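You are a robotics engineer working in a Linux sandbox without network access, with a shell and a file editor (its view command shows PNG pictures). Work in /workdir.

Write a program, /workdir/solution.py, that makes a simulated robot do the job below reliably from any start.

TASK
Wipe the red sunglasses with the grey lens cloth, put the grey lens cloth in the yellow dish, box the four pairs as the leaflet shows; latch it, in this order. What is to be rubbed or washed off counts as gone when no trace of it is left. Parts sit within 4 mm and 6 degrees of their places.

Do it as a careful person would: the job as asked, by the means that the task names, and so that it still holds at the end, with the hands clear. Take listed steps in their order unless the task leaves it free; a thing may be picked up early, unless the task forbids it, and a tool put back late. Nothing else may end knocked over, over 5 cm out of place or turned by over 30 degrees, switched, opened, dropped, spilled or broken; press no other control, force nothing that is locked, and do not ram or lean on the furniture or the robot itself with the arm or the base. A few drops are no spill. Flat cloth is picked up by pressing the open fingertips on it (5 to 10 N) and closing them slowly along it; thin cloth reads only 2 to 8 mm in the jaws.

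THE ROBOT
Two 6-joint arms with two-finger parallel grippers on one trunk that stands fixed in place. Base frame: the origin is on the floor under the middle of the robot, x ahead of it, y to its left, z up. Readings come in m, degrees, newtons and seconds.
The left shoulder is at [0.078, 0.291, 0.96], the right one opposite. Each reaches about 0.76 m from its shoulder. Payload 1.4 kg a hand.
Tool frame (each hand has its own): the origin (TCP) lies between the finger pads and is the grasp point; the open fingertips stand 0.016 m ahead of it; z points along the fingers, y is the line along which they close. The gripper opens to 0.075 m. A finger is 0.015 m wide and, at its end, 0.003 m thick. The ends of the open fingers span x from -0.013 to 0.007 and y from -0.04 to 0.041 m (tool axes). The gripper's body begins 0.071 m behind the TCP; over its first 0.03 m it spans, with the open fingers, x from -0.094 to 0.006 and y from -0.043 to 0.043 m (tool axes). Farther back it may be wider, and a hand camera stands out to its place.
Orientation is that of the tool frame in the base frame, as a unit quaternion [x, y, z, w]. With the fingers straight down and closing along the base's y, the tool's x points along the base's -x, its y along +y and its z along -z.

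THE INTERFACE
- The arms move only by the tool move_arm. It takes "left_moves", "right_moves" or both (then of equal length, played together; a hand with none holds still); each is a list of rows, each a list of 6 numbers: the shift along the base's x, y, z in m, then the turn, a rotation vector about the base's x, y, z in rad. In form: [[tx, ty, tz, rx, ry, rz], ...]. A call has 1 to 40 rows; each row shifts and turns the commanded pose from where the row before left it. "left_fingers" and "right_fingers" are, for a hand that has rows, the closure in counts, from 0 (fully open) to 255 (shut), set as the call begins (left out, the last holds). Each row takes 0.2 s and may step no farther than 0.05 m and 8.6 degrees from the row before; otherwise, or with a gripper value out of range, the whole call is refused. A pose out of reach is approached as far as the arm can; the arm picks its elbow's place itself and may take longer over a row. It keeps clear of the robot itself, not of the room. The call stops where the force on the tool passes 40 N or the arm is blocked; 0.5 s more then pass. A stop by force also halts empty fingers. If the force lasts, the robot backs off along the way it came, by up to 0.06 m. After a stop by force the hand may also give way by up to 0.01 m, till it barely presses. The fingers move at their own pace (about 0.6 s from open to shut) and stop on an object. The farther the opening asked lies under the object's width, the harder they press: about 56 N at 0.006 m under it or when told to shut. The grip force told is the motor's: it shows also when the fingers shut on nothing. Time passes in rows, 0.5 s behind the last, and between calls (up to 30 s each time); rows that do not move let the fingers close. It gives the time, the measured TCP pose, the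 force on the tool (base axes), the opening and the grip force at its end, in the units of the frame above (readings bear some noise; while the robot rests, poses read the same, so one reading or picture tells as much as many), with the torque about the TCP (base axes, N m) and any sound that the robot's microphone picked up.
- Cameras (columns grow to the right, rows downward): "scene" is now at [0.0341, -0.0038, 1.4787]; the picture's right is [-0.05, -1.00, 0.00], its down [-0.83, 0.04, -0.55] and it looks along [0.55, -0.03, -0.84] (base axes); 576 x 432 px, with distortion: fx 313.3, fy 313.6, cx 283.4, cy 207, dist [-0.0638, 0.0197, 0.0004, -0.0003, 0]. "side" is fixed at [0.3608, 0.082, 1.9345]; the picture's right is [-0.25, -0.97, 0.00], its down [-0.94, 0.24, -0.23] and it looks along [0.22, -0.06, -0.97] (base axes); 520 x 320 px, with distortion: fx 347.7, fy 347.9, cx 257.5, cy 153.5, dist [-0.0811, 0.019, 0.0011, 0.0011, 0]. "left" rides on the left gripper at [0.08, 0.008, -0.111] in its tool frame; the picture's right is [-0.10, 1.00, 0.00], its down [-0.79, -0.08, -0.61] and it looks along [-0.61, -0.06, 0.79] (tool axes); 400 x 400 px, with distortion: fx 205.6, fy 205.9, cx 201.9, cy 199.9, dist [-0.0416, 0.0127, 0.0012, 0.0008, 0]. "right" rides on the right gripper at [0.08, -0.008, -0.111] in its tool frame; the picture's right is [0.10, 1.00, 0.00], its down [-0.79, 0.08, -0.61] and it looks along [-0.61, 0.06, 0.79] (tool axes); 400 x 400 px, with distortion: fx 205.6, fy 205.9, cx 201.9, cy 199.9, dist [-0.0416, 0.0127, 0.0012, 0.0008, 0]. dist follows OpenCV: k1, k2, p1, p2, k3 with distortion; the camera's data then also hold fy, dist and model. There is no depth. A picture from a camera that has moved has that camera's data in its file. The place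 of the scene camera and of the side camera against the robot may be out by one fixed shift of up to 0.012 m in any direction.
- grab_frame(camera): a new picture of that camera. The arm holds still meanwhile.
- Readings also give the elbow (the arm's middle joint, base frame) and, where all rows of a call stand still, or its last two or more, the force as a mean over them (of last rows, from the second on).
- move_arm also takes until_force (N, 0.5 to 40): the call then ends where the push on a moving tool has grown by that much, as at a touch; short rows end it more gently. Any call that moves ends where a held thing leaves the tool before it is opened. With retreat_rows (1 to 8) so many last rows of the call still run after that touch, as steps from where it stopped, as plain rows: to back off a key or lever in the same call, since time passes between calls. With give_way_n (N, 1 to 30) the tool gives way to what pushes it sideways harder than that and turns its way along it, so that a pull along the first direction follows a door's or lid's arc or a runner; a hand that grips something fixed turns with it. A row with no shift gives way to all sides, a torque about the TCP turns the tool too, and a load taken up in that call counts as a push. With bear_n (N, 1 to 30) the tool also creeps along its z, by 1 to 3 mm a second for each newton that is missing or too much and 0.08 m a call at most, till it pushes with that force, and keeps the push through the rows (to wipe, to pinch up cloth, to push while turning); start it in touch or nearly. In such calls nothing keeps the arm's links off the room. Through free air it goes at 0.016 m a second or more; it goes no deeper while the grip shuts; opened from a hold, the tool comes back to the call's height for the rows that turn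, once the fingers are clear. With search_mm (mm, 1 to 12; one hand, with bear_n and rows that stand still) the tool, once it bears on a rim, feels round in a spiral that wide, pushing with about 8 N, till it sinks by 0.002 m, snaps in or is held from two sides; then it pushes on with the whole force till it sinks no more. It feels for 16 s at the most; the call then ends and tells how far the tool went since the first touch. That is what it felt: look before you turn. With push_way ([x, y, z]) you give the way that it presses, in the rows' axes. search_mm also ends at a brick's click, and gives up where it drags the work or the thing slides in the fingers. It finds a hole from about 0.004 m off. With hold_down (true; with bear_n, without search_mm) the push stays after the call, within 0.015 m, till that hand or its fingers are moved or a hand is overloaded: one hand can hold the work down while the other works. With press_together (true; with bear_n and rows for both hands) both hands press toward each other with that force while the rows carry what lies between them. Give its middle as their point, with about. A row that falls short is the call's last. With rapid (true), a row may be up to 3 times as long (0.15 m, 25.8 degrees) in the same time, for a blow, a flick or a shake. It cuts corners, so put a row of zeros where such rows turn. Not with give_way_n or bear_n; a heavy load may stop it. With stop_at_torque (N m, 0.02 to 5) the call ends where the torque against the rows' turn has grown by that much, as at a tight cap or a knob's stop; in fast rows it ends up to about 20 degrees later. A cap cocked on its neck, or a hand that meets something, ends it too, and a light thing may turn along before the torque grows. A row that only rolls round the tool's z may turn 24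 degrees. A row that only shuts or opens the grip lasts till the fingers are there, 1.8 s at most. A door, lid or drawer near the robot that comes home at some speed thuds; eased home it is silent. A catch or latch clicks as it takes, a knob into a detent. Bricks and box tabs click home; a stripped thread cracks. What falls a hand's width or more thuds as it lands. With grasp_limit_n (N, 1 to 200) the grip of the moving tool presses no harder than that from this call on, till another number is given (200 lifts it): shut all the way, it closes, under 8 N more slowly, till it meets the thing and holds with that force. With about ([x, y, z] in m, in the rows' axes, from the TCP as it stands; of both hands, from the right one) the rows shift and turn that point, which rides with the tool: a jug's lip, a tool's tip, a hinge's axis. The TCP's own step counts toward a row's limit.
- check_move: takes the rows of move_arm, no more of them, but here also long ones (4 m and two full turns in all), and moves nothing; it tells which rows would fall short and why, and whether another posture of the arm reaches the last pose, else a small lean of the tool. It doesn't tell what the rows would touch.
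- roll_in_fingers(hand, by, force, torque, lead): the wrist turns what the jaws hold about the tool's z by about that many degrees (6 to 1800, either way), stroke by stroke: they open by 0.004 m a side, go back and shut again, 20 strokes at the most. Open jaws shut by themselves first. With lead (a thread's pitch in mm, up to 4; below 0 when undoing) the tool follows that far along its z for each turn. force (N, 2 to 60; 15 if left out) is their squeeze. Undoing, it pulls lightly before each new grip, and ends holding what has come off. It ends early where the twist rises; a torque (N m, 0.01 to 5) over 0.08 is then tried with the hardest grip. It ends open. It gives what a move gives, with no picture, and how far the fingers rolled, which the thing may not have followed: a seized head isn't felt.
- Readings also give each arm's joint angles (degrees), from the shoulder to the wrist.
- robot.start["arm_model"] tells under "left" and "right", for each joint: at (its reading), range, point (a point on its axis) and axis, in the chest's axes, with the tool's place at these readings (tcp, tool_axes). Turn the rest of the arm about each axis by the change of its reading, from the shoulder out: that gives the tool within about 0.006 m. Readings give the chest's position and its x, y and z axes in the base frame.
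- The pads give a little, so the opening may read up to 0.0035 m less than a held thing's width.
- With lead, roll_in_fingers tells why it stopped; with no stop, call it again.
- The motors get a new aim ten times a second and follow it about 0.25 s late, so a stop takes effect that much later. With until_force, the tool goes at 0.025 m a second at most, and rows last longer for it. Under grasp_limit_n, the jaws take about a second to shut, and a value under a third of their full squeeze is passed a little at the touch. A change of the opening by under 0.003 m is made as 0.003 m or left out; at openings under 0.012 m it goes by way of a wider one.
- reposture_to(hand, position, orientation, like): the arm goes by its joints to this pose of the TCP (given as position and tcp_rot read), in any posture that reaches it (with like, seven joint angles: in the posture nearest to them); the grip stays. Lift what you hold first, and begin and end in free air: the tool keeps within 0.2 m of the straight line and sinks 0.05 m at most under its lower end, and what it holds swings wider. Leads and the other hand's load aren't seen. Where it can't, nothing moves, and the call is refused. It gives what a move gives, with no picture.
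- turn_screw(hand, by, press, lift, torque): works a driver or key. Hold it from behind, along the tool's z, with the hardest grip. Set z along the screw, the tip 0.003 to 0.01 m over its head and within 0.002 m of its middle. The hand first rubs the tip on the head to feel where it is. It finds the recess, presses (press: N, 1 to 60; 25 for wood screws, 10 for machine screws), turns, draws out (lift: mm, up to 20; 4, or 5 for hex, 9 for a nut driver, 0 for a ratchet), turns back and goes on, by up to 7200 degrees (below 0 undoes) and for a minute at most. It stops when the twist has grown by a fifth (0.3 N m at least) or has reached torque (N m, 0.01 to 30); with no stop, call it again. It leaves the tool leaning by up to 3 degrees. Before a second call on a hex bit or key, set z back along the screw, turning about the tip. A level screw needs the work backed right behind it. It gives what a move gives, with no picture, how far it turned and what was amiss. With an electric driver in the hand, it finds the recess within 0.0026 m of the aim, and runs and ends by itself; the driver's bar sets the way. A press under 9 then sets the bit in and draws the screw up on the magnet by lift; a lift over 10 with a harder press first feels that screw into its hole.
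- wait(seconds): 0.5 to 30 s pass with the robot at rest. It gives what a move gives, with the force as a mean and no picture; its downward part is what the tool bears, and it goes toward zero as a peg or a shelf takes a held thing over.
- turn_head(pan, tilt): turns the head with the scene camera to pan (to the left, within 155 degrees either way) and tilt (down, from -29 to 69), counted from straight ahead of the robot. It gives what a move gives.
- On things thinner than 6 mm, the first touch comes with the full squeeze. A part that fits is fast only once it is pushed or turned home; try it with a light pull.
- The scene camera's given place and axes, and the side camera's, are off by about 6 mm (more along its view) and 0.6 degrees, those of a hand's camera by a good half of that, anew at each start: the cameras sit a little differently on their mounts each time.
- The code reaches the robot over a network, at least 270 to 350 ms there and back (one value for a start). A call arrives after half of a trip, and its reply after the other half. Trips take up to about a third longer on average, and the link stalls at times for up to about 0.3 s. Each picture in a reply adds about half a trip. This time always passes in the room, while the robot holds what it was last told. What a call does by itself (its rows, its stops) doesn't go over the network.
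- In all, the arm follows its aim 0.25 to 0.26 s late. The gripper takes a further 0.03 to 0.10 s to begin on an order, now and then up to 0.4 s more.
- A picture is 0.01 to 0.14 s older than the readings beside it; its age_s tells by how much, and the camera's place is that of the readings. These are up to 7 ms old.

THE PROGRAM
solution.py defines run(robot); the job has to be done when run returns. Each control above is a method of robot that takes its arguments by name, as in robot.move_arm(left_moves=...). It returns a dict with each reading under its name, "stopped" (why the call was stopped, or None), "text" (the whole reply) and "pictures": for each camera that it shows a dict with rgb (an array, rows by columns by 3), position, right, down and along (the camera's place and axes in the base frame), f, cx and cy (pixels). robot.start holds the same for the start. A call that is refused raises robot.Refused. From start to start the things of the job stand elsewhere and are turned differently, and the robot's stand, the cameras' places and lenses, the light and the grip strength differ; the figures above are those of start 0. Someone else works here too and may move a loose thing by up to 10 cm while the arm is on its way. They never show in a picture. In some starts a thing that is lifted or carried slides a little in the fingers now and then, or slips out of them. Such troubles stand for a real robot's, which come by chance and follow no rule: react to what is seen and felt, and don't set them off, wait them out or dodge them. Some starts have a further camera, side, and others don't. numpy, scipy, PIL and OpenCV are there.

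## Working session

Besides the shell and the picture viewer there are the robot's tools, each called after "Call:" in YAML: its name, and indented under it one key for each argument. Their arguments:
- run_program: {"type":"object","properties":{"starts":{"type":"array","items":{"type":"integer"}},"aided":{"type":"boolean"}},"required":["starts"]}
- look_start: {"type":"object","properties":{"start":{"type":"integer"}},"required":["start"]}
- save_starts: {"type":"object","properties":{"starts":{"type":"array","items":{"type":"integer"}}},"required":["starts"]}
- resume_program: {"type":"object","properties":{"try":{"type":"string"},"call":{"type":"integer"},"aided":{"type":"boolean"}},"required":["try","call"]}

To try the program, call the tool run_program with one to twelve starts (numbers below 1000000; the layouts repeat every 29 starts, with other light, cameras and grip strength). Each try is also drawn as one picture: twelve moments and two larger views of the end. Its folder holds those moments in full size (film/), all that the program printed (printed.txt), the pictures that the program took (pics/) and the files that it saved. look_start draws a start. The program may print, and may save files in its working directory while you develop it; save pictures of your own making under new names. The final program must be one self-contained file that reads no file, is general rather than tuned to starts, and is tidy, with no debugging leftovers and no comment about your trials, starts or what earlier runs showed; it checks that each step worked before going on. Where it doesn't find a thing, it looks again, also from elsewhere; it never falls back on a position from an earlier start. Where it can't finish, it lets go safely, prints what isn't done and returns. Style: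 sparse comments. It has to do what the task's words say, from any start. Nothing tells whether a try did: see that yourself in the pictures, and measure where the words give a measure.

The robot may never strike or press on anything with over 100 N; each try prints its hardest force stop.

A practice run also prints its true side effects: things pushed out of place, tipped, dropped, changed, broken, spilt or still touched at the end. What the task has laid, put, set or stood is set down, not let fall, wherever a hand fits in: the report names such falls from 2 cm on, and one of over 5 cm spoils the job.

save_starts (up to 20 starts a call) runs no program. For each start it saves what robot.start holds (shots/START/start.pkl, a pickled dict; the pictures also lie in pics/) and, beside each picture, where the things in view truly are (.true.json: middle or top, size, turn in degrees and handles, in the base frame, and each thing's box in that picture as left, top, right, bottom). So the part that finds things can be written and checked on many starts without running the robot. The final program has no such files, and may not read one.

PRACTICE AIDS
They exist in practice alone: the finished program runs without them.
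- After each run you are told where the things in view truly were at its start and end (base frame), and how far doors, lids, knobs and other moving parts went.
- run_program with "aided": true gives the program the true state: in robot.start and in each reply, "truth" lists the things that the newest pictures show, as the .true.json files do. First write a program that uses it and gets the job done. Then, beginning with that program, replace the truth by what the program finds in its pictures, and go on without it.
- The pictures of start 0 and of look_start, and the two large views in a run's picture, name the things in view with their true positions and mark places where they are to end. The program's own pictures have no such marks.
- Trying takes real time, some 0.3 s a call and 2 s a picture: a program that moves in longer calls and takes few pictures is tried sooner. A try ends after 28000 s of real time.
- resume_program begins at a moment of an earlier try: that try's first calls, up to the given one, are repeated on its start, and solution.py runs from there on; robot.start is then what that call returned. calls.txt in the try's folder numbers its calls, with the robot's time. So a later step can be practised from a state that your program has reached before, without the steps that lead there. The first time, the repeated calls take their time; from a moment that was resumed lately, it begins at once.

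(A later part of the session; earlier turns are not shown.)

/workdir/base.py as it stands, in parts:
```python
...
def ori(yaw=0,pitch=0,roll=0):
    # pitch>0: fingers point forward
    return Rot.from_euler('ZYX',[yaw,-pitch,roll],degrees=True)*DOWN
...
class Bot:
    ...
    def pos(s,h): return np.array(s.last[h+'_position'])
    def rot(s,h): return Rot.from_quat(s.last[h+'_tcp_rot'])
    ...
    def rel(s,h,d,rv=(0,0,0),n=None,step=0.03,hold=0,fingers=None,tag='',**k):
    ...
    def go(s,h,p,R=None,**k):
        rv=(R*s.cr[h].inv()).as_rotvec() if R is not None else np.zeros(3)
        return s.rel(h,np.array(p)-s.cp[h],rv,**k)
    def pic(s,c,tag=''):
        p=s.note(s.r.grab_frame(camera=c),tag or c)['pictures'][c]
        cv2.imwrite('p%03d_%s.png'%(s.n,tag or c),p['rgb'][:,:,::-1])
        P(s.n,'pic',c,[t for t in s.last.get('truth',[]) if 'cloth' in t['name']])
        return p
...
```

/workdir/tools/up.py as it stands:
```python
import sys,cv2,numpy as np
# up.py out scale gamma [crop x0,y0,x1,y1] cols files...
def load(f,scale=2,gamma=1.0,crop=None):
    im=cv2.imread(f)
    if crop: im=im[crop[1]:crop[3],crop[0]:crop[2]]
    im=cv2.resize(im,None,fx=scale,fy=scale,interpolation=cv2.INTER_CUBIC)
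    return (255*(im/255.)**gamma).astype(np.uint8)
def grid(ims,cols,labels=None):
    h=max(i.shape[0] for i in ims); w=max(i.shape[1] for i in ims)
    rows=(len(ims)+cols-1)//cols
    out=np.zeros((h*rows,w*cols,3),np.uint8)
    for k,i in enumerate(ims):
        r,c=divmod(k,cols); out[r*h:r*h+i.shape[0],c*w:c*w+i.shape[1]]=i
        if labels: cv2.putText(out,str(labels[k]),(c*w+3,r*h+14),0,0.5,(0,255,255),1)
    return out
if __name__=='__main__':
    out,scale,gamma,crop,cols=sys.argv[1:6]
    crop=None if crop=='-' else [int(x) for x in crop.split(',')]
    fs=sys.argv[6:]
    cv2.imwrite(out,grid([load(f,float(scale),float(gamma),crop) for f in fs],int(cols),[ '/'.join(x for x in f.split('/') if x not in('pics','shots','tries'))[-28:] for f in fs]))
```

Call:
run_program:
  starts: [13]
  aided: true

```text
start 13: the program ran to its end; ended at 32 s after 26 calls; force stops 0; side effects: none; picture: runs/007_start13/film.png
truly, at the start (base frame, m): red sunglasses middle [0.426, 0.195, 0.776], turned -90.0 degrees; dish top [0.686, 0.219, 0.754], turned -90.0 degrees; green sunglasses middle [0.426, -0.195, 0.776], turned -90.0 degrees; orange sunglasses middle [0.423, 0.365, 0.775], turned -90.0 degrees; white sunglasses middle [0.426, -0.37, 0.776], turned -90.0 degrees; red sunglasses right temple middle [0.515, 0.27, 0.775], turned to 0.0 degrees (shut 88.0, open 0.0); orange sunglasses left temple middle [0.51, 0.301, 0.776], turned to 0.0 degrees (shut 84.0, open 0.0); red sunglasses left temple middle [0.515, 0.12, 0.775], turned to 0.0 degrees (shut 84.0, open 0.0); sunglasses box middle [0.487, 0.0, 0.769], turned -90.0 degrees; padded display board middle [0.487, 0.0, 0.751], turned -90.0 degrees; green sunglasses right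 temple middle [0.515, -0.12, 0.776], turned to 0.0 degrees (shut 88.0, open 0.0); orange sunglasses right temple middle [0.51, 0.429, 0.776], turned to 0.0 degrees (shut 88.0, open 0.0); brass clasp middle [0.63, 0.0, 0.991], turned to 90.0 degrees (shut 0.0, open 90.0); sunglasses box lid middle [0.623, 0.0, 0.877], turned to 100.0 degrees (shut 0.0, open 100.0); green sunglasses left temple middle [0.515, -0.27, 0.776], turned to 0.0 degrees (shut 84.0, open 0.0); white sunglasses right temple middle [0.515, -0.295, 0.775], turned to 0.0 degrees (shut 88.0, open 0.0)
truly, at the end (base frame, m): red sunglasses middle [0.426, 0.195, 0.776], turned -90.0 degrees; dish top [0.686, 0.219, 0.754], turned -90.0 degrees; green sunglasses middle [0.426, -0.195, 0.776], turned -90.0 degrees; orange sunglasses middle [0.423, 0.365, 0.775], turned -90.0 degrees; white sunglasses middle [0.426, -0.37, 0.776], turned -90.0 degrees; red sunglasses left temple middle [0.515, 0.12, 0.775], turned to 0.0 degrees (shut 84.0, open 0.0); green sunglasses left temple middle [0.515, -0.27, 0.776], turned to 0.0 degrees (shut 84.0, open 0.0); sunglasses box middle [0.487, 0.0, 0.769], turned -90.0 degrees; padded display board middle [0.487, 0.0, 0.751], turned -90.0 degrees; green sunglasses right temple middle [0.515, -0.12, 0.776], turned to 0.0 degrees (shut 88.0, open 0.0); white sunglasses right temple middle [0.515, -0.295, 0.775], turned to 0.0 degrees (shut 88.0, open 0.0); red sunglasses right temple middle [0.515, 0.27, 0.775], turned to 0.0 degrees (shut 88.0, open 0.0); orange sunglasses left temple middle [0.51, 0.301, 0.776], turned to 0.0 degrees (shut 84.0, open 0.0); white sunglasses left temple middle [0.515, -0.445, 0.775], turned to 0.0 degrees (shut 84.0, open 0.0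); orange sunglasses right temple middle [0.51, 0.429, 0.776], turned to 0.0 degrees (shut 88.0, open 0.0); sunglasses box lid middle [0.623, 0.0, 0.877], turned to 100.0 degrees (shut 0.0, open 100.0)
truly, parts that move: red sunglasses right temple turns from 88 (shut) to 0 (open) degrees: 0 at the start, 0 to 0 on the way, 0 at the end; orange sunglasses left temple turns from 84 (shut) to 0 (open) degrees: 0 at the start, 0 to 0 on the way, 0 at the end; red sunglasses left temple turns from 84 (shut) to 0 (open) degrees: 0 at the start, 0 to 0 on the way, 0 at the end; green sunglasses right temple turns from 88 (shut) to 0 (open) degrees: 0 at the start, 0 to 0 on the way, 0 at the end; orange sunglasses right temple turns from 88 (shut) to 0 (open) degrees: 0 at the start, 0 to 0 on the way, 0 at the end; brass clasp turns from 0 (shut) to 90 (open) degrees: 90 at the start, 90 to 90 on the way, 90 at the end; sunglasses box lid turns from 0 (shut) to 100 (open) degrees: 100 at the start, 100 to 100 on the way, 100 at the end; green sunglasses left temple turns from 84 (shut) to 0 (open) degrees: 0 at the start, 0 to 0 on the way, 0 at the end
```

```bash
cd /workdir; R=$(ls -d runs/* | tail -1); cat $R/out.txt; python3 tools/up.py v/a.png 1 0.55 - 4 $R/p*left.png $R/p*right.png
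```

```text
1  right cmd [ 0.24 -0.2   0.97] err [-3.2 -2.4  0.9] [-1.9  1.3 -1.5] F [2.4 2.6 2.1] w 0.075 q [24.5, -4.9, 0.0, 111.6, 75.3, 91.3, 26.0] 
2  left cmd [0.45 0.22 0.92] err [-0.3 -3.3  1.5] [-0.5 -1.1  0.5] F [-5.4  0.9 -1.7] w 0.075 q [10.8, 38.6, 0.0, 66.1, 74.2, 89.8, 11.2] 
3  left cmd [0.7  0.14 0.9 ] err [-9.3  1.3  0.4] [0.7 2.4 1.5] F [-8.7  0.5 -0.8] w 0.075 q [7.1, 60.9, 0.0, 46.1, 23.2, 55.4, -24.1] 
4 pic left []
5  left cmd [0.72 0.1  0.9 ] err [ 1.2  6.9 17.2] [ 1.4 -0.5  0.8] F [-0.4 -0.1  1.7] w 0.075 q [8.3, 62.0, 0.0, 54.2, -5.9, 51.3, -14.3] 
6 pic left []
7  left cmd [0.7  0.22 0.9 ] err [  1.4  -1.  -23.3] [ 0.1  0.5 -2.2] F [ 2.6  0.2 -2.5] w 0.075 q [8.3, 51.3, 0.0, 72.9, -3.5, 95.3, 3.1] 
8 pic left []
9  left cmd [0.68 0.22 0.84] err [13.7  1.5 12. ] [ 0.6 -4.3 -0.2] F [-7.   1.6 -1.1] w 0.075 q [8.1, 71.4, 0.0, 27.4, 42.2, 95.6, 5.8] 
10 pic left []
11  left cmd [0.45 0.22 0.92] err [  8.6   1.9 -12.2] [ 0.7 -0.7 -0.3] F [ 6.3 -0.3  1.9] w 0.075 q [10.3, 41.6, 0.0, 64.2, 73.7, 90.8, 10.0] 
12  left cmd [0.23 0.15 0.92] err [ 0.1  3.5 -0.2] [ 1.   1.  -1.5] F [ 4.2 -0.3  0.9] w 0.075 q [34.8, 0.4, 0.0, 118.3, 62.7, 90.3, 33.3] 
13  left cmd [0.23 0.15 0.7 ] err [ 2.6 -1.2 60. ] [ 0.1 -0.3 -0.5] F [0.6 0.  1.8] w 0.075 q [35.1, 21.6, 0.0, 136.6, 21.7, 90.3, 34.6]  left hand out of reach, approached as far as the arm can: row 7 (row 7: the arm would meet the robot's body; short by 0.027 m and 0.0 degrees)
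14 pic left []
15  left cmd [0.25 0.15 0.62] err [-16.2  -1.9 139.6] [ 0.   7.5 -0.5] F [0.  0.2 2.9] w 0.075 q [35.1, 21.6, 0.0, 136.6, 21.4, 90.3, 34.6]  left hand out of reach, approached as far as the arm can: row 1 (row 1: the arm would meet the robot's body; short by 0.028 m and 2.0 degrees)
16 pic left []
17  left cmd [0.28 0.15 0.63] err [-46.2  -1.9 129.6] [ 3.5 19.3 19.4] F [0.4 0.6 0.8] w 0.075 q [35.1, 21.6, 0.0, 136.6, 21.4, 90.3, 34.6]  left hand out of reach, approached as far as the arm can: row 1 (row 1: the arm would meet the robot's body; short by 0.027 m and 6.0 degrees)
18 pic left []
19  right cmd [ 0.23 -0.2   0.7 ] err [ 2.2 -2.8 59.3] [-1.3 -0.2 -0.2] F [0.6 0.2 1.8] w 0.075 q [25.0, 17.9, 0.0, 142.9, 19.6, 91.2, 25.3]  right hand out of reach, approached as far as the arm can: row 9 (row 9: the arm would meet the robot's body; short by 0.028 m and 0.0 degrees)
20 pic right []
21  right cmd [ 0.25 -0.2   0.62] err [-16.8  -2.2 139.1] [-1.   7.5 -0.3] F [-0.3 -0.1  1.8] w 0.075 q [25.0, 17.9, 0.0, 142.9, 19.3, 91.2, 25.3]  right hand out of reach, approached as far as the arm can: row 1 (row 1: the arm would meet the robot's body; short by 0.028 m and 2.0 degrees)
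22 pic right []
23  right cmd [ 0.28 -0.2   0.63] err [-46.8  -2.2 129.1] [ -4.4  19.2 -20.2] F [ 0.7 -0.5  2.4] w 0.075 q [25.0, 17.9, 0.0, 142.9, 19.3, 91.2, 25.3]  right hand out of reach, approached as far as the arm can: row 1 (row 1: the arm would meet the robot's body; short by 0.028 m and 6.0 degrees)
24 pic right []
25 pic scene []
26 pic side []
['red sunglasses', 'dish', 'green sunglasses', 'orange sunglasses', 'white sunglasses', 'sunglasses box', 'padded display board', 'brass clasp', 'sunglasses box lid', 'yellow dish', 'silver sunglasses', 'brown glasses case', 'brown glasses case lid', 'black sunglasses', 'black glasses case', 'black glasses case lid']
```

View /workdir/v/a.png

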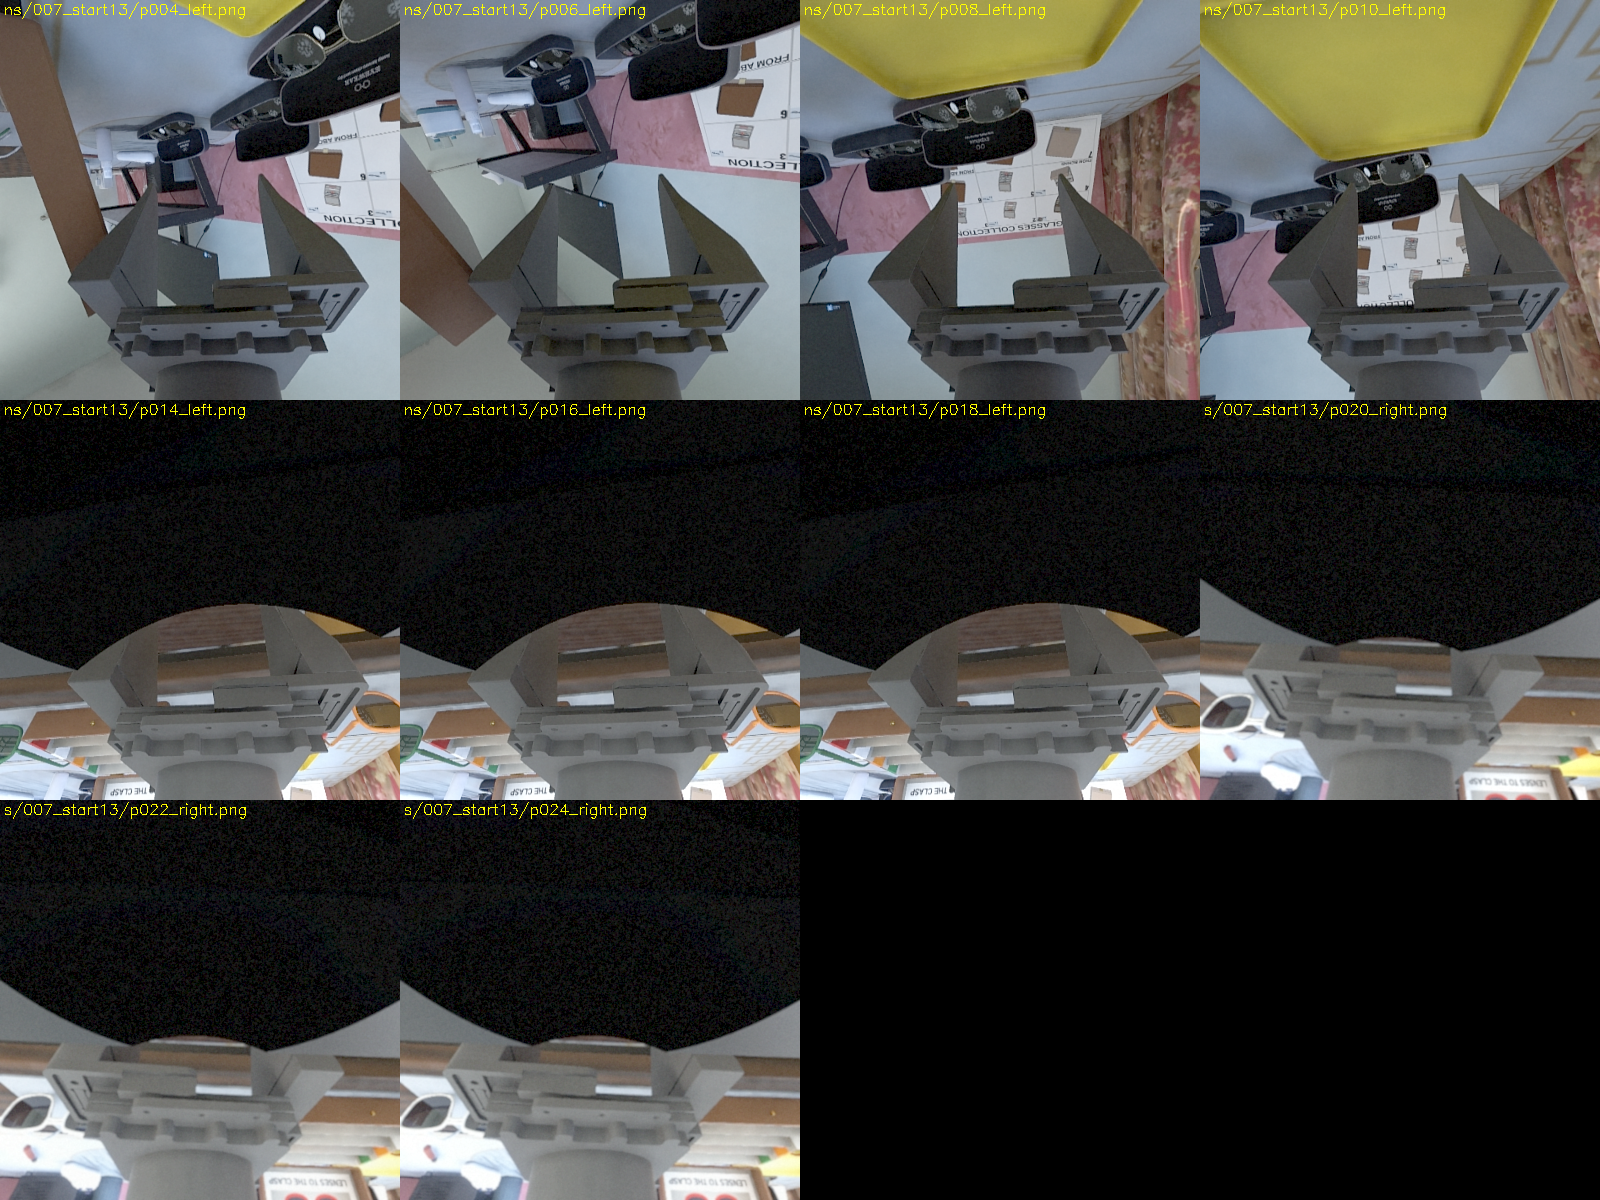

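```bash
cd /workdir; cat base.py > solution.py; cat >> solution.py <<'E'
def main(b):
    def ab(h,p,R=None,**k):
        b.cp[h]=b.pos(h); b.cr[h]=b.rot(h)
        return b.go(h,p,R,**k)
    ab('right',[0.24,-0.45,0.97],ori())
    ab('left',[0.46,0.475,0.88],ori(),fingers=255)
    ab('left',[0.47,0.475,0.79],ori())
    b.rel('left',[0,0,-0.05],until_force=6); b.pic('left')
    b.rel('left',[0,-0.10,0],step=0.005,bear_n=4); b.pic('left'); b.pic('scene')
    b.rel('left',[0,-0.2,0],step=0.006,bear_n=4); b.pic('left'); b.pic('scene')
    b.rel('left',[0,-0.15,0],step=0.006,bear_n=4); b.pic('left'); b.pic('scene')
    b.rel('left',[0,0.02,0.1])
    ab('left',[0.25,0.475,0.95],ori()); b.pic('scene'); b.pic('side')
E
```

```text
(no output)
```

Call:
run_program:
  starts: [13]
  aided: true

```text
start 13: the program ran to its end; ended at 39 s after 18 calls; force stops 0; side effects: none; picture: runs/008_start13/film.png
truly, at the start (base frame, m): red sunglasses middle [0.426, 0.195, 0.776], turned -90.0 degrees; dish top [0.686, 0.219, 0.754], turned -90.0 degrees; green sunglasses middle [0.426, -0.195, 0.776], turned -90.0 degrees; orange sunglasses middle [0.423, 0.365, 0.775], turned -90.0 degrees; white sunglasses middle [0.426, -0.37, 0.776], turned -90.0 degrees; red sunglasses right temple middle [0.515, 0.27, 0.775], turned to 0.0 degrees (shut 88.0, open 0.0); orange sunglasses left temple middle [0.51, 0.301, 0.776], turned to 0.0 degrees (shut 84.0, open 0.0); red sunglasses left temple middle [0.515, 0.12, 0.775], turned to 0.0 degrees (shut 84.0, open 0.0); sunglasses box middle [0.487, 0.0, 0.769], turned -90.0 degrees; padded display board middle [0.487, 0.0, 0.751], turned -90.0 degrees; green sunglasses right temple middle [0.515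, -0.12, 0.776], turned to 0.0 degrees (shut 88.0, open 0.0); orange sunglasses right temple middle [0.51, 0.429, 0.776], turned to 0.0 degrees (shut 88.0, open 0.0); brass clasp middle [0.63, 0.0, 0.991], turned to 90.0 degrees (shut 0.0, open 90.0); sunglasses box lid middle [0.623, 0.0, 0.877], turned to 100.0 degrees (shut 0.0, open 100.0); green sunglasses left temple middle [0.515, -0.27, 0.776], turned to 0.0 degrees (shut 84.0, open 0.0); white sunglasses right temple middle [0.515, -0.295, 0.775], turned to 0.0 degrees (shut 88.0, open 0.0)
truly, at the end (base frame, m): red sunglasses middle [0.427, -0.187, 0.776], turned -90.0 degrees; dish top [0.686, 0.219, 0.754], turned -90.0 degrees; green sunglasses middle [0.428, -0.577, 0.776], turned -90.0 degrees; orange sunglasses middle [0.424, -0.017, 0.775], turned -90.0 degrees; white sunglasses middle [0.429, -0.752, 0.776], turned -90.0 degrees; sunglasses box middle [0.489, -0.382, 0.769], turned -90.0 degrees; padded display board middle [0.489, -0.382, 0.751], turned -90.0 degrees; green sunglasses right temple middle [0.517, -0.502, 0.776], turned to 0.0 degrees (shut 88.0, open 0.0); red sunglasses left temple middle [0.517, -0.261, 0.775], turned to 0.0 degrees (shut 84.0, open 0.0); green sunglasses left temple middle [0.517, -0.651, 0.776], turned to 0.0 degrees (shut 84.0, open 0.0); brass clasp middle [0.632, -0.381, 0.992], turned to 90.0 degrees (shut 0.0, open 90.0); sunglasses box lid middle [0.625, -0.381, 0.877], turned to 100.0 degrees (shut 0.0, open 100.0); white sunglasses right temple middle [0.518, -0.677, 0.775], turned to 0.0 degrees (shut 88.0, open 0.0)
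truly, parts that move: red sunglasses right temple turns from 88 (shut) to 0 (open) degrees: 0 at the start, 0 to 0 on the way, -0 at the end; orange sunglasses left temple turns from 84 (shut) to 0 (open) degrees: 0 at the start, 0 to 0 on the way, 0 at the end; red sunglasses left temple turns from 84 (shut) to 0 (open) degrees: 0 at the start, 0 to 0 on the way, 0 at the end; green sunglasses right temple turns from 88 (shut) to 0 (open) degrees: 0 at the start, 0 to 0 on the way, 0 at the end; orange sunglasses right temple turns from 88 (shut) to 0 (open) degrees: 0 at the start, 0 to 0 on the way, 0 at the end; brass clasp turns from 0 (shut) to 90 (open) degrees: 90 at the start, 90 to 90 on the way, 90 at the end; sunglasses box lid turns from 0 (shut) to 100 (open) degrees: 100 at the start, 100 to 100 on the way, 100 at the end; green sunglasses left temple turns from 84 (shut) to 0 (open) degrees: 0 at the start, 0 to 0 on the way, 0 at the end
```

```bash
cd /workdir; R=$(ls -d runs/* | tail -1); cat $R/out.txt; python3 tools/up.py v/a.png 0.9 0.6 - 3 $R/p*scene.png $R/p*side.png $(ls $R/p*left.png | head -1)
```

```text
1  right cmd [ 0.24 -0.45  0.97] err [-11.8   6.    0.9] [-0.   1.9 -1.8] F [-2.4  3.  -1.1] w 0.075 q [-33.7, -1.7, 0.0, 108.7, 74.7, 91.0, -31.9] 
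2  left cmd [0.46  0.475 0.88 ] err [2.9 2.8 3.8] [ 1.  -1.6  1. ] F [-6.2 -2.2 -1.2] w 0.0 q [-21.6, 49.6, 0.0, 55.5, 73.0, 90.4, -20.7] 
3  left cmd [0.47  0.475 0.79 ] err [-4.4  2.7 10.5] [-0.2  1.6 -0.1] F [0.1 0.6 1.2] w 0.0 q [-21.4, 58.3, 0.0, 59.1, 64.2, 90.3, -21.5] 
4  left cmd [0.47  0.475 0.74 ] err [ 0.5  4.3 23.1] [ 0.1  0.8 -0.3] F [-2.   0.5  5.4] w 0.0 q [-21.4, 61.9, 0.0, 60.8, 58.1, 90.3, -21.6] 
5 pic left []
6  left cmd [0.47  0.375 0.74 ] err [ 5.2 45.4 22.5] [ 8.1  0.5 -1.3] F [5.5 8.2 5.2] w 0.0 q [-11.8, 56.3, 0.0, 72.3, 50.2, 98.1, -13.1] 
7 pic left []
8 pic scene []
9  left cmd [0.47  0.175 0.74 ] err [ 1.8 32.8 22.6] [ 5.2  0.6 -1.4] F [-5.6  8.3  5.8] w 0.0 q [13.3, 57.0, 0.0, 70.7, 54.1, 94.9, 12.0] 
10 pic left []
11 pic scene []
12  left cmd [0.47  0.025 0.74 ] err [ 4.  40.1 24.4] [ 6.1  1.6 -1.6] F [-3.   9.9  5.3] w 0.0 q [28.7, 81.2, 0.0, 22.1, 81.0, 94.6, 27.3] 
13 pic left []
14 pic scene []
15  left cmd [0.47  0.045 0.84 ] err [ -2.2   1.  -13.7] [ 0.1  1.6 -1.7] F [ 1.   1.4 -0.9] w 0.0 q [29.3, 75.9, 0.0, 18.5, 87.1, 89.3, 27.5] 
16  left cmd [0.25  0.475 0.95 ] err [-0.2 -4.  10.8] [-0.9  1.   2.2] F [-0.4 -0.8 -2.2] w 0.0 q [-36.5, 5.5, 0.0, 103.4, 72.5, 89.9, -34.3] 
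17 pic scene []
18 pic side []
```

View /workdir/v/a.png

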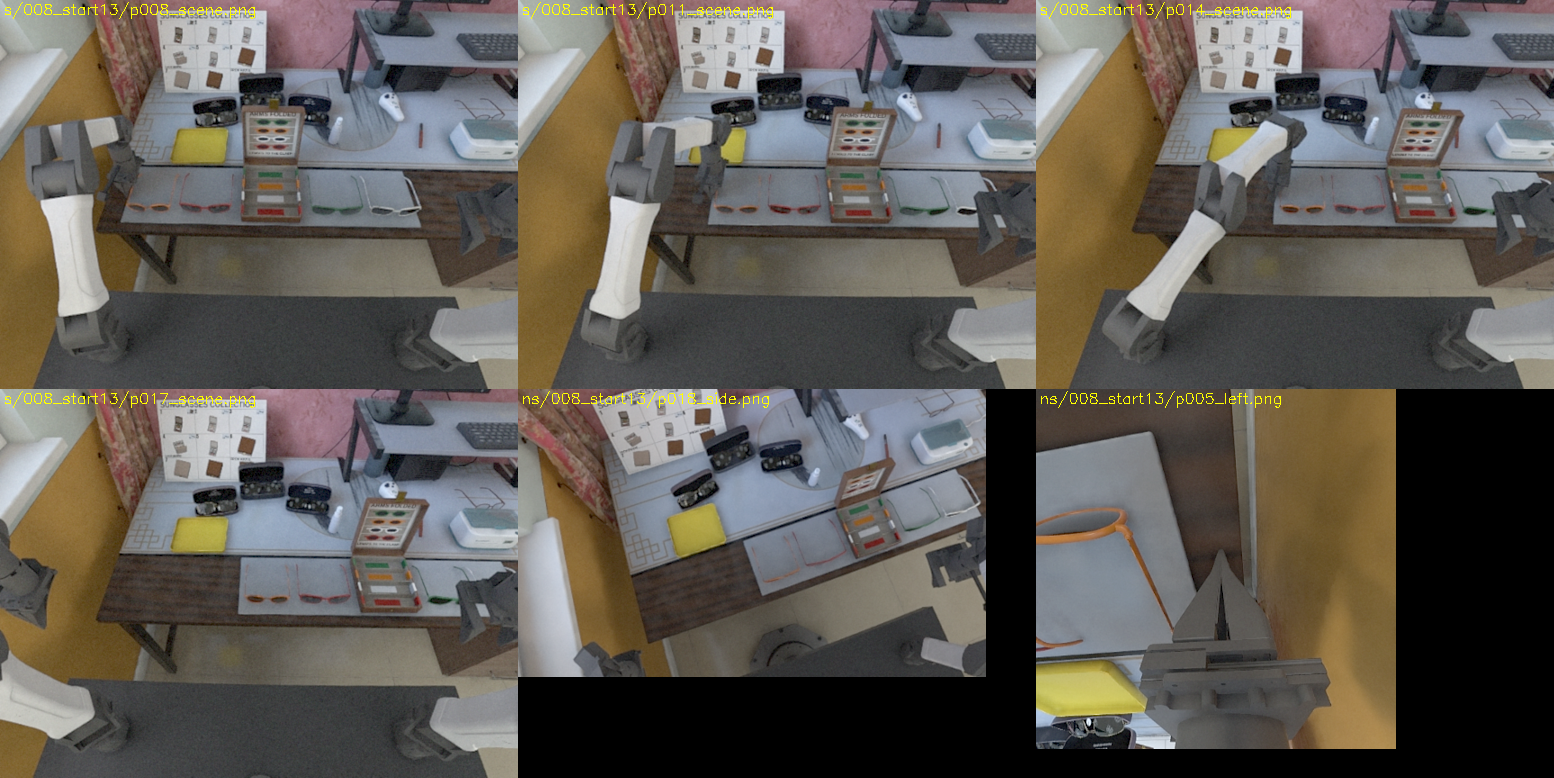

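```bash
cd /workdir; cat base.py > solution.py; cat >> solution.py <<'E'
def main(b):
    def ab(h,p,R=None,**k):
        b.cp[h]=b.pos(h); b.cr[h]=b.rot(h)
        return b.go(h,p,R,**k)
    ab('right',[0.35,-0.1,0.97],ori(30,15),fingers=255)
    ab('right',[0.47,0.10,0.90],ori(40,25))
    ab('right',[0.48,0.10,0.79],ori(40,25))
    b.rel('right',[0,0,-0.05],until_force=6)
    b.rel('right',[0,-0.2,0],[0,0,-0.2],step=0.006,bear_n=4,push_way=[0,0,-1]);  b.pic('scene')
    b.rel('right',[0,-0.2,0],[0,0,-0.3],step=0.006,bear_n=4,push_way=[0,0,-1]); b.pic('scene')
    b.rel('right',[0,-0.2,0],[0,0,-0.3],step=0.006,bear_n=4,push_way=[0,0,-1]); b.pic('scene')
    b.rel('right',[0,0.02,0.15])
    def pinch(h,x,y,pitch):
        yaw=np.degrees(np.arctan2(y-(0.3 if h=='left' else -0.3),x-0.06))
        ab(h,[x,y,0.83],ori(yaw,pitch),fingers=0)
        ab(h,[x,y,0.785],ori(yaw,pitch))
        b.rel(h,[0,0,-0.05],until_force=5)
        b.rel(h,[0,0,0],n=5,bear_n=6,push_way=[0,0,-1])
        for f in(85,170,255): b.rel(h,[0,0,0],n=3,bear_n=6,push_way=[0,0,-1],fingers=f)
        b.rel(h,[0,0,0.09],tag='PINCH'); b.pic(h)
    pinch('left',0.68,0.22,37)
    pinch('left',0.69,0.02,52)
    pinch('left',0.68,0.40,37)
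    pinch('right',0.68,-0.12,42)
    b.pic('scene'); b.pic('side')
E
```

```text
(no output)
```

Call:
resume_program:
  try: "008_start13"
  call: 18
  aided: true

```text
start 13: the program ran to its end; ended at 144 s after 49 calls; force stops 0; side effects: lilac cloth is still touched; grey cloth is still touched; picture: runs/009_start13/film.png
truly, at the start (base frame, m): red sunglasses middle [0.426, 0.195, 0.776], turned -90.0 degrees; dish top [0.686, 0.219, 0.754], turned -90.0 degrees; green sunglasses middle [0.426, -0.195, 0.776], turned -90.0 degrees; orange sunglasses middle [0.423, 0.365, 0.775], turned -90.0 degrees; white sunglasses middle [0.426, -0.37, 0.776], turned -90.0 degrees; red sunglasses right temple middle [0.515, 0.27, 0.775], turned to 0.0 degrees (shut 88.0, open 0.0); orange sunglasses left temple middle [0.51, 0.301, 0.776], turned to 0.0 degrees (shut 84.0, open 0.0); red sunglasses left temple middle [0.515, 0.12, 0.775], turned to 0.0 degrees (shut 84.0, open 0.0); sunglasses box middle [0.487, 0.0, 0.769], turned -90.0 degrees; padded display board middle [0.487, 0.0, 0.751], turned -90.0 degrees; green sunglasses right temple middle [0.515, -0.12, 0.776], turned to 0.0 degrees (shut 88.0, open 0.0); orange sunglasses right temple middle [0.51, 0.429, 0.776], turned to 0.0 degrees (shut 88.0, open 0.0); brass clasp middle [0.63, 0.0, 0.991], turned to 90.0 degrees (shut 0.0, open 90.0); sunglasses box lid middle [0.623, 0.0, 0.877], turned to 100.0 degrees (shut 0.0, open 100.0); green sunglasses left temple middle [0.515, -0.27, 0.776], turned to 0.0 degrees (shut 84.0, open 0.0); white sunglasses right temple middle [0.515, -0.295, 0.775], turned to 0.0 degrees (shut 88.0, open 0.0)
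truly, at the end (base frame, m): red sunglasses middle [0.429, -0.727, 0.776], turned -90.0 degrees; dish top [0.692, 0.223, 0.754], turned -90.0 degrees; orange sunglasses middle [0.427, -0.565, 0.775], turned -90.0 degrees; spray bottle middle [0.725, -0.259, 0.791], turned -110.0 degrees; spray pump middle [0.725, -0.259, 0.799], turned -110.0 degrees; spray cap middle [0.725, -0.259, 0.848], turned -110.0 degrees; blue glasses case middle [0.833, -0.174, 0.76], turned -98.0 degrees; yellow dish middle [0.692, 0.223, 0.759], turned -90.0 degrees; grey sunglasses middle [0.839, -0.175, 0.766], turned -99.0 degrees; blue glasses case lid middle [0.885, -0.181, 0.798], turned to 100.0 degrees (shut 0.0, open 100.0); silver sunglasses middle [0.82, 0.173, 0.767], turned -79.0 degrees; brown glasses case middle [0.812, 0.172, 0.76], turned -79.0 degrees; silver sunglasses right temple middle [0.828, 0.173, 0.763], turned to 88.5 degrees (shut 88.0, open 0.0); black glasses case middle [0.918, -0.001, 0.765], turned -83.0 degrees; brown glasses case lid middle [0.86, 0.18, 0.8], turned to 94.0 degrees (shut 0.0, open 94.0); black sunglasses middle [0.926, -0.003, 0.77], turned -85.0 degrees
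truly, parts that move: red sunglasses right temple turns from 88 (shut) to 0 (open) degrees: 0 at the start, 0 to 0 on the way, 0 at the end; orange sunglasses left temple turns from 84 (shut) to 0 (open) degrees: 0 at the start, 0 to 0 on the way, 0 at the end; red sunglasses left temple turns from 84 (shut) to 0 (open) degrees: 0 at the start, 0 to 0 on the way, 0 at the end; green sunglasses right temple turns from 88 (shut) to 0 (open) degrees: 0 at the start, 0 to 0 on the way, 0 at the end; orange sunglasses right temple turns from 88 (shut) to 0 (open) degrees: 0 at the start, 0 to 0 on the way, 0 at the end; brass clasp turns from 0 (shut) to 90 (open) degrees: 90 at the start, 90 to 90 on the way, 90 at the end; sunglasses box lid turns from 0 (shut) to 100 (open) degrees: 100 at the start, 100 to 100 on the way, 100 at the end; green sunglasses left temple turns from 84 (shut) to 0 (open) degrees: 0 at the start, 0 to 0 on the way, 0 at the end
```

```bash
cd /workdir; R=$(ls -d runs/* | tail -1); echo $R; grep -B3 PINCH $R/out.txt | cut -c1-260; python3 tools/up.py v/a.png 0.8 0.6 - 3 $R/p*scene.png $R/p*side.png $R/p*left.png $R/p*right.png
```

```text
runs/009_start13
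16  left cmd [0.6879 0.2209 0.7732] err [ 1.7 -0.4 -2. ] [-0.  -0.4  0. ] F [-3.3  1.3  2.6] w 0.0497 q [7.2, 72.4, 0.0, 43.7, 25.0, 90.0, 0.4] 
17  left cmd [0.6879 0.2209 0.7732] err [ 2.3 -1.3 -2.6] [-0.3 -0.6 -0.1] F [-3.1  1.3  4.3] w 0.0246 q [7.2, 72.5, 0.0, 43.7, 24.7, 89.8, 0.4] 
18  left cmd [0.6879 0.2209 0.7732] err [ 5.5 -2.  -3. ] [-0.5 -1.3 -0.1] F [-2.8  0.4  3.5] w 0.0 q [7.2, 72.8, 0.0, 43.7, 23.6, 89.6, 0.5] 
19 PINCH left cmd [0.6879 0.2209 0.8632] err [ -9.1   0.1 -67.6] [-0.   2.7 -0.2] F [-0.5  0.3 -1.7] w 0.0 q [7.1, 70.2, 0.0, 41.3, 32.7, 89.6, 0.5] 
--
25  left cmd [0.694  0.0155 0.7694] err [ 2.3 -1.4 -2. ] [-0.3 -0.5 -0.2] F [-11.5   4.2   5.1] w 0.0498 q [24.1, 83.7, 0.0, 29.9, 13.0, 89.5, 0.1] 
26  left cmd [0.694  0.0155 0.7694] err [ 3.4 -2.8 -2.7] [-0.7 -0.8 -0.3] F [-5.2  1.8  4.9] w 0.0248 q [24.1, 84.3, 0.0, 29.1, 12.8, 89.2, 0.2] 
27  left cmd [0.694  0.0155 0.7694] err [ 5.5 -4.1 -3.4] [-1.1 -1.7 -0.4] F [-7.8  3.7  5.6] w 0.0 q [24.1, 84.5, 0.0, 29.5, 11.2, 89.1, 0.2] 
28 PINCH left cmd [0.694  0.0155 0.8594] err [ -6.3   0.2 -70.8] [ 0.4  1.9 -0.5] F [-0.7 -0.1 -2.2] w 0.0 q [24.1, 80.1, 0.0, 30.6, 18.4, 89.1, 0.2] 
--
34  left cmd [0.6839 0.401  0.7693] err [3.6 0.6 1. ] [ 0.1 -1.1  0. ] F [0.1 0.  1.9] w 0.05 q [-9.3, 74.3, 0.0, 39.7, 28.1, 89.8, 0.3] 
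35  left cmd [0.6839 0.401  0.7693] err [ 4.3  1.1 -1.7] [ 0.1 -1.2 -0. ] F [-1.7  0.3  2.3] w 0.0249 q [-9.3, 74.7, 0.0, 39.6, 27.5, 89.8, 0.2] 
36  left cmd [0.6839 0.401  0.7693] err [ 5.1 -2.1 -2.6] [-0.3 -1.3 -0.3] F [-5.9 -2.3  4. ] w 0.0 q [-9.1, 74.7, 0.0, 39.7, 27.4, 89.4, 0.4] 
37 PINCH left cmd [0.6839 0.401  0.8593] err [ -1.3  -3.4 -57.5] [-0.6  1.  -0.2] F [-0.3 -0.1 -1.3] w 0.0 q [-9.1, 73.7, 0.0, 32.7, 37.7, 89.5, 0.4] 
--
43  right cmd [ 0.683  -0.1202  0.7647] err [ 2.9  0.2 -1.1] [ 0.2 -0.6  0. ] F [-1.4 -0.5  2.6] w 0.05 q [16.1, 75.5, 0.0, 41.0, 21.1, 90.2, 0.0] 
44  right cmd [ 0.683  -0.1202  0.7647] err [ 6.1  1.6 -2.3] [ 0.4 -1.6  0.1] F [-7.2 -2.   4.2] w 0.0251 q [16.1, 76.0, 0.0, 40.7, 20.0, 90.2, 0.0] 
45  right cmd [ 0.683  -0.1202  0.7647] err [15.5  4.5 -3.6] [ 1.1 -3.7 -0. ] F [-9.2 -3.4  7.1] w 0.002 q [16.2, 77.4, 0.0, 39.4, 17.6, 90.2, 0.0] 
46 PINCH right cmd [ 0.683  -0.1202  0.8547] err [ -6.4  -2.  -80.1] [-0.6  2.3  0. ] F [ 0.   0.5 -1.7] w 0.002 q [16.1, 74.7, 0.0, 38.6, 27.3, 90.2, 0.0] 
```

View /workdir/v/a.png

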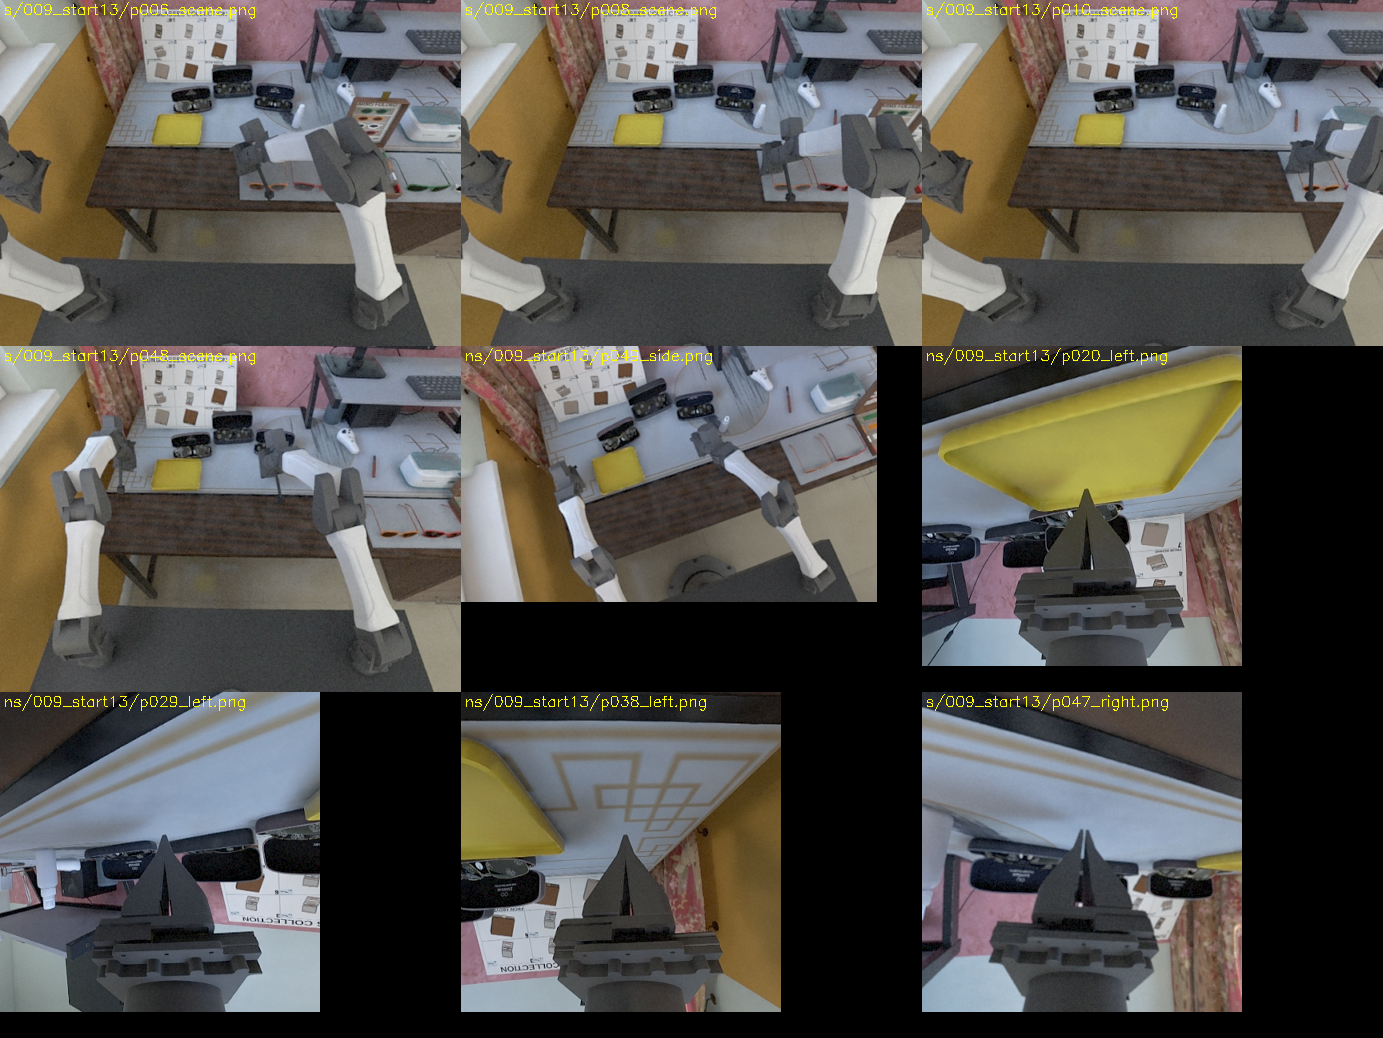

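```bash
cd /workdir; tail -4 runs/009_start13/calls.txt; cat base.py > solution.py; cat >> solution.py <<'E'
def main(b):
    def ab(h,p,R=None,**k):
        b.cp[h]=b.pos(h); b.cr[h]=b.rot(h)
        return b.go(h,p,R,**k)
    ab('left',[0.6,0.4,0.95],fingers=0)
    ab('left',[0.4,0.25,0.95],ori(-45,20))
    ab('right',[0.66,-0.12,0.83],step=0.01); b.pic('right'); b.pic('left')
    ab('right',[0.55,-0.12,0.93],step=0.01); b.pic('right'); b.pic('left')
    b.pic('scene'); b.pic('side')
E
```

```text
64 142.2 s move_arm
65 142.5 s grab_frame
66 143.0 s grab_frame
67 143.4 s grab_frame
```

Call:
resume_program:
  try: "009_start13"
  call: 67
  aided: true

```text
start 13: the program ran to its end; ended at 157 s after 10 calls; force stops 0; side effects: lilac cloth was pushed out of place; lilac cloth is still touched; grey cloth is still touched; picture: runs/010_start13/film.png
truly, at the start (base frame, m): red sunglasses middle [0.426, 0.195, 0.776], turned -90.0 degrees; dish top [0.686, 0.219, 0.754], turned -90.0 degrees; green sunglasses middle [0.426, -0.195, 0.776], turned -90.0 degrees; orange sunglasses middle [0.423, 0.365, 0.775], turned -90.0 degrees; white sunglasses middle [0.426, -0.37, 0.776], turned -90.0 degrees; red sunglasses right temple middle [0.515, 0.27, 0.775], turned to 0.0 degrees (shut 88.0, open 0.0); orange sunglasses left temple middle [0.51, 0.301, 0.776], turned to 0.0 degrees (shut 84.0, open 0.0); red sunglasses left temple middle [0.515, 0.12, 0.775], turned to 0.0 degrees (shut 84.0, open 0.0); sunglasses box middle [0.487, 0.0, 0.769], turned -90.0 degrees; padded display board middle [0.487, 0.0, 0.751], turned -90.0 degrees; green sunglasses right temple middle [0.515, -0.12, 0.776], turned to 0.0 degrees (shut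 88.0, open 0.0); orange sunglasses right temple middle [0.51, 0.429, 0.776], turned to 0.0 degrees (shut 88.0, open 0.0); brass clasp middle [0.63, 0.0, 0.991], turned to 90.0 degrees (shut 0.0, open 90.0); sunglasses box lid middle [0.623, 0.0, 0.877], turned to 100.0 degrees (shut 0.0, open 100.0); green sunglasses left temple middle [0.515, -0.27, 0.776], turned to 0.0 degrees (shut 84.0, open 0.0); white sunglasses right temple middle [0.515, -0.295, 0.775], turned to 0.0 degrees (shut 88.0, open 0.0)
truly, at the end (base frame, m): red sunglasses middle [0.429, -0.727, 0.776], turned -90.0 degrees; dish top [0.692, 0.223, 0.754], turned -90.0 degrees; green sunglasses middle [0.429, -1.117, 0.776], turned -90.0 degrees; orange sunglasses middle [0.427, -0.565, 0.775], turned -90.0 degrees; white sunglasses middle [0.429, -1.292, 0.776], turned -90.0 degrees; spray cap middle [0.725, -0.259, 0.848], turned -110.0 degrees; spray pump middle [0.725, -0.259, 0.799], turned -110.0 degrees; spray bottle middle [0.725, -0.259, 0.791], turned -110.0 degrees; grey sunglasses middle [0.839, -0.175, 0.766], turned -99.0 degrees; blue glasses case middle [0.833, -0.174, 0.76], turned -98.0 degrees; yellow dish middle [0.692, 0.223, 0.759], turned -90.0 degrees; blue glasses case lid middle [0.885, -0.181, 0.798], turned to 100.0 degrees (shut 0.0, open 100.0); orange sunglasses right temple middle [0.514, -0.501, 0.776], turned to 0.0 degrees (shut 88.0, open 0.0); black glasses case middle [0.918, -0.001, 0.765], turned -83.0 degrees; black sunglasses middle [0.926, -0.003, 0.77], turned -85.0 degrees; silver sunglasses middle [0.82, 0.173, 0.767], turned -79.0 degrees
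truly, parts that move: red sunglasses right temple turns from 88 (shut) to 0 (open) degrees: 0 at the start, 0 to 0 on the way, 0 at the end; orange sunglasses left temple turns from 84 (shut) to 0 (open) degrees: 0 at the start, 0 to 0 on the way, 0 at the end; red sunglasses left temple turns from 84 (shut) to 0 (open) degrees: 0 at the start, 0 to 0 on the way, 0 at the end; green sunglasses right temple turns from 88 (shut) to 0 (open) degrees: 0 at the start, 0 to 0 on the way, 0 at the end; orange sunglasses right temple turns from 88 (shut) to 0 (open) degrees: 0 at the start, 0 to 0 on the way, 0 at the end; brass clasp turns from 0 (shut) to 90 (open) degrees: 90 at the start, 90 to 90 on the way, 90 at the end; sunglasses box lid turns from 0 (shut) to 100 (open) degrees: 100 at the start, 100 to 100 on the way, 100 at the end; green sunglasses left temple turns from 84 (shut) to 0 (open) degrees: 0 at the start, 0 to 0 on the way, 0 at the end
```

```bash
cd /workdir; R=$(ls -d runs/* | tail -1); echo $R; cat $R/out.txt | cut -c1-260; python3 tools/up.py v/a.png 0.9 0.6 - 3 $R/p*scene.png $R/p*side.png $R/p*left.png $R/p*right.png
```

```text
runs/010_start13
1  left cmd [0.6  0.4  0.95] err [11.2  0.7 -2.4] [ 0.7 -1.5  0.8] F [5.3 1.1 1.7] w 0.0748 q [-10.5, 43.8, 0.0, 56.0, 44.2, 89.3, -0.4] 
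2  left cmd [0.4  0.25 0.95] err [-1.4  3.7  1.7] [1.3 0.7 1.1] F [ 4.  -1.1  0.4] w 0.0748 q [6.8, 9.0, 0.0, 100.6, 55.1, 79.2, -35.7] 
3  right cmd [ 0.66 -0.12  0.83] err [12.6 -0.6 12.9] [ 0.7 -2.1  0.4] F [ 7.1  2.  -0.4] w 0.002 q [16.4, 66.6, 0.0, 39.7, 32.8, 90.2, 0.0] 
4 pic right []
5 pic left []
6  right cmd [ 0.55 -0.12  0.93] err [-3.3  1.5  5.9] [-0.1  1.5  0.7] F [5.7 1.1 1. ] w 0.002 q [21.0, 29.9, 0.0, 82.8, 27.9, 92.4, 3.2] 
7 pic right []
8 pic left []
9 pic scene []
10 pic side []
```

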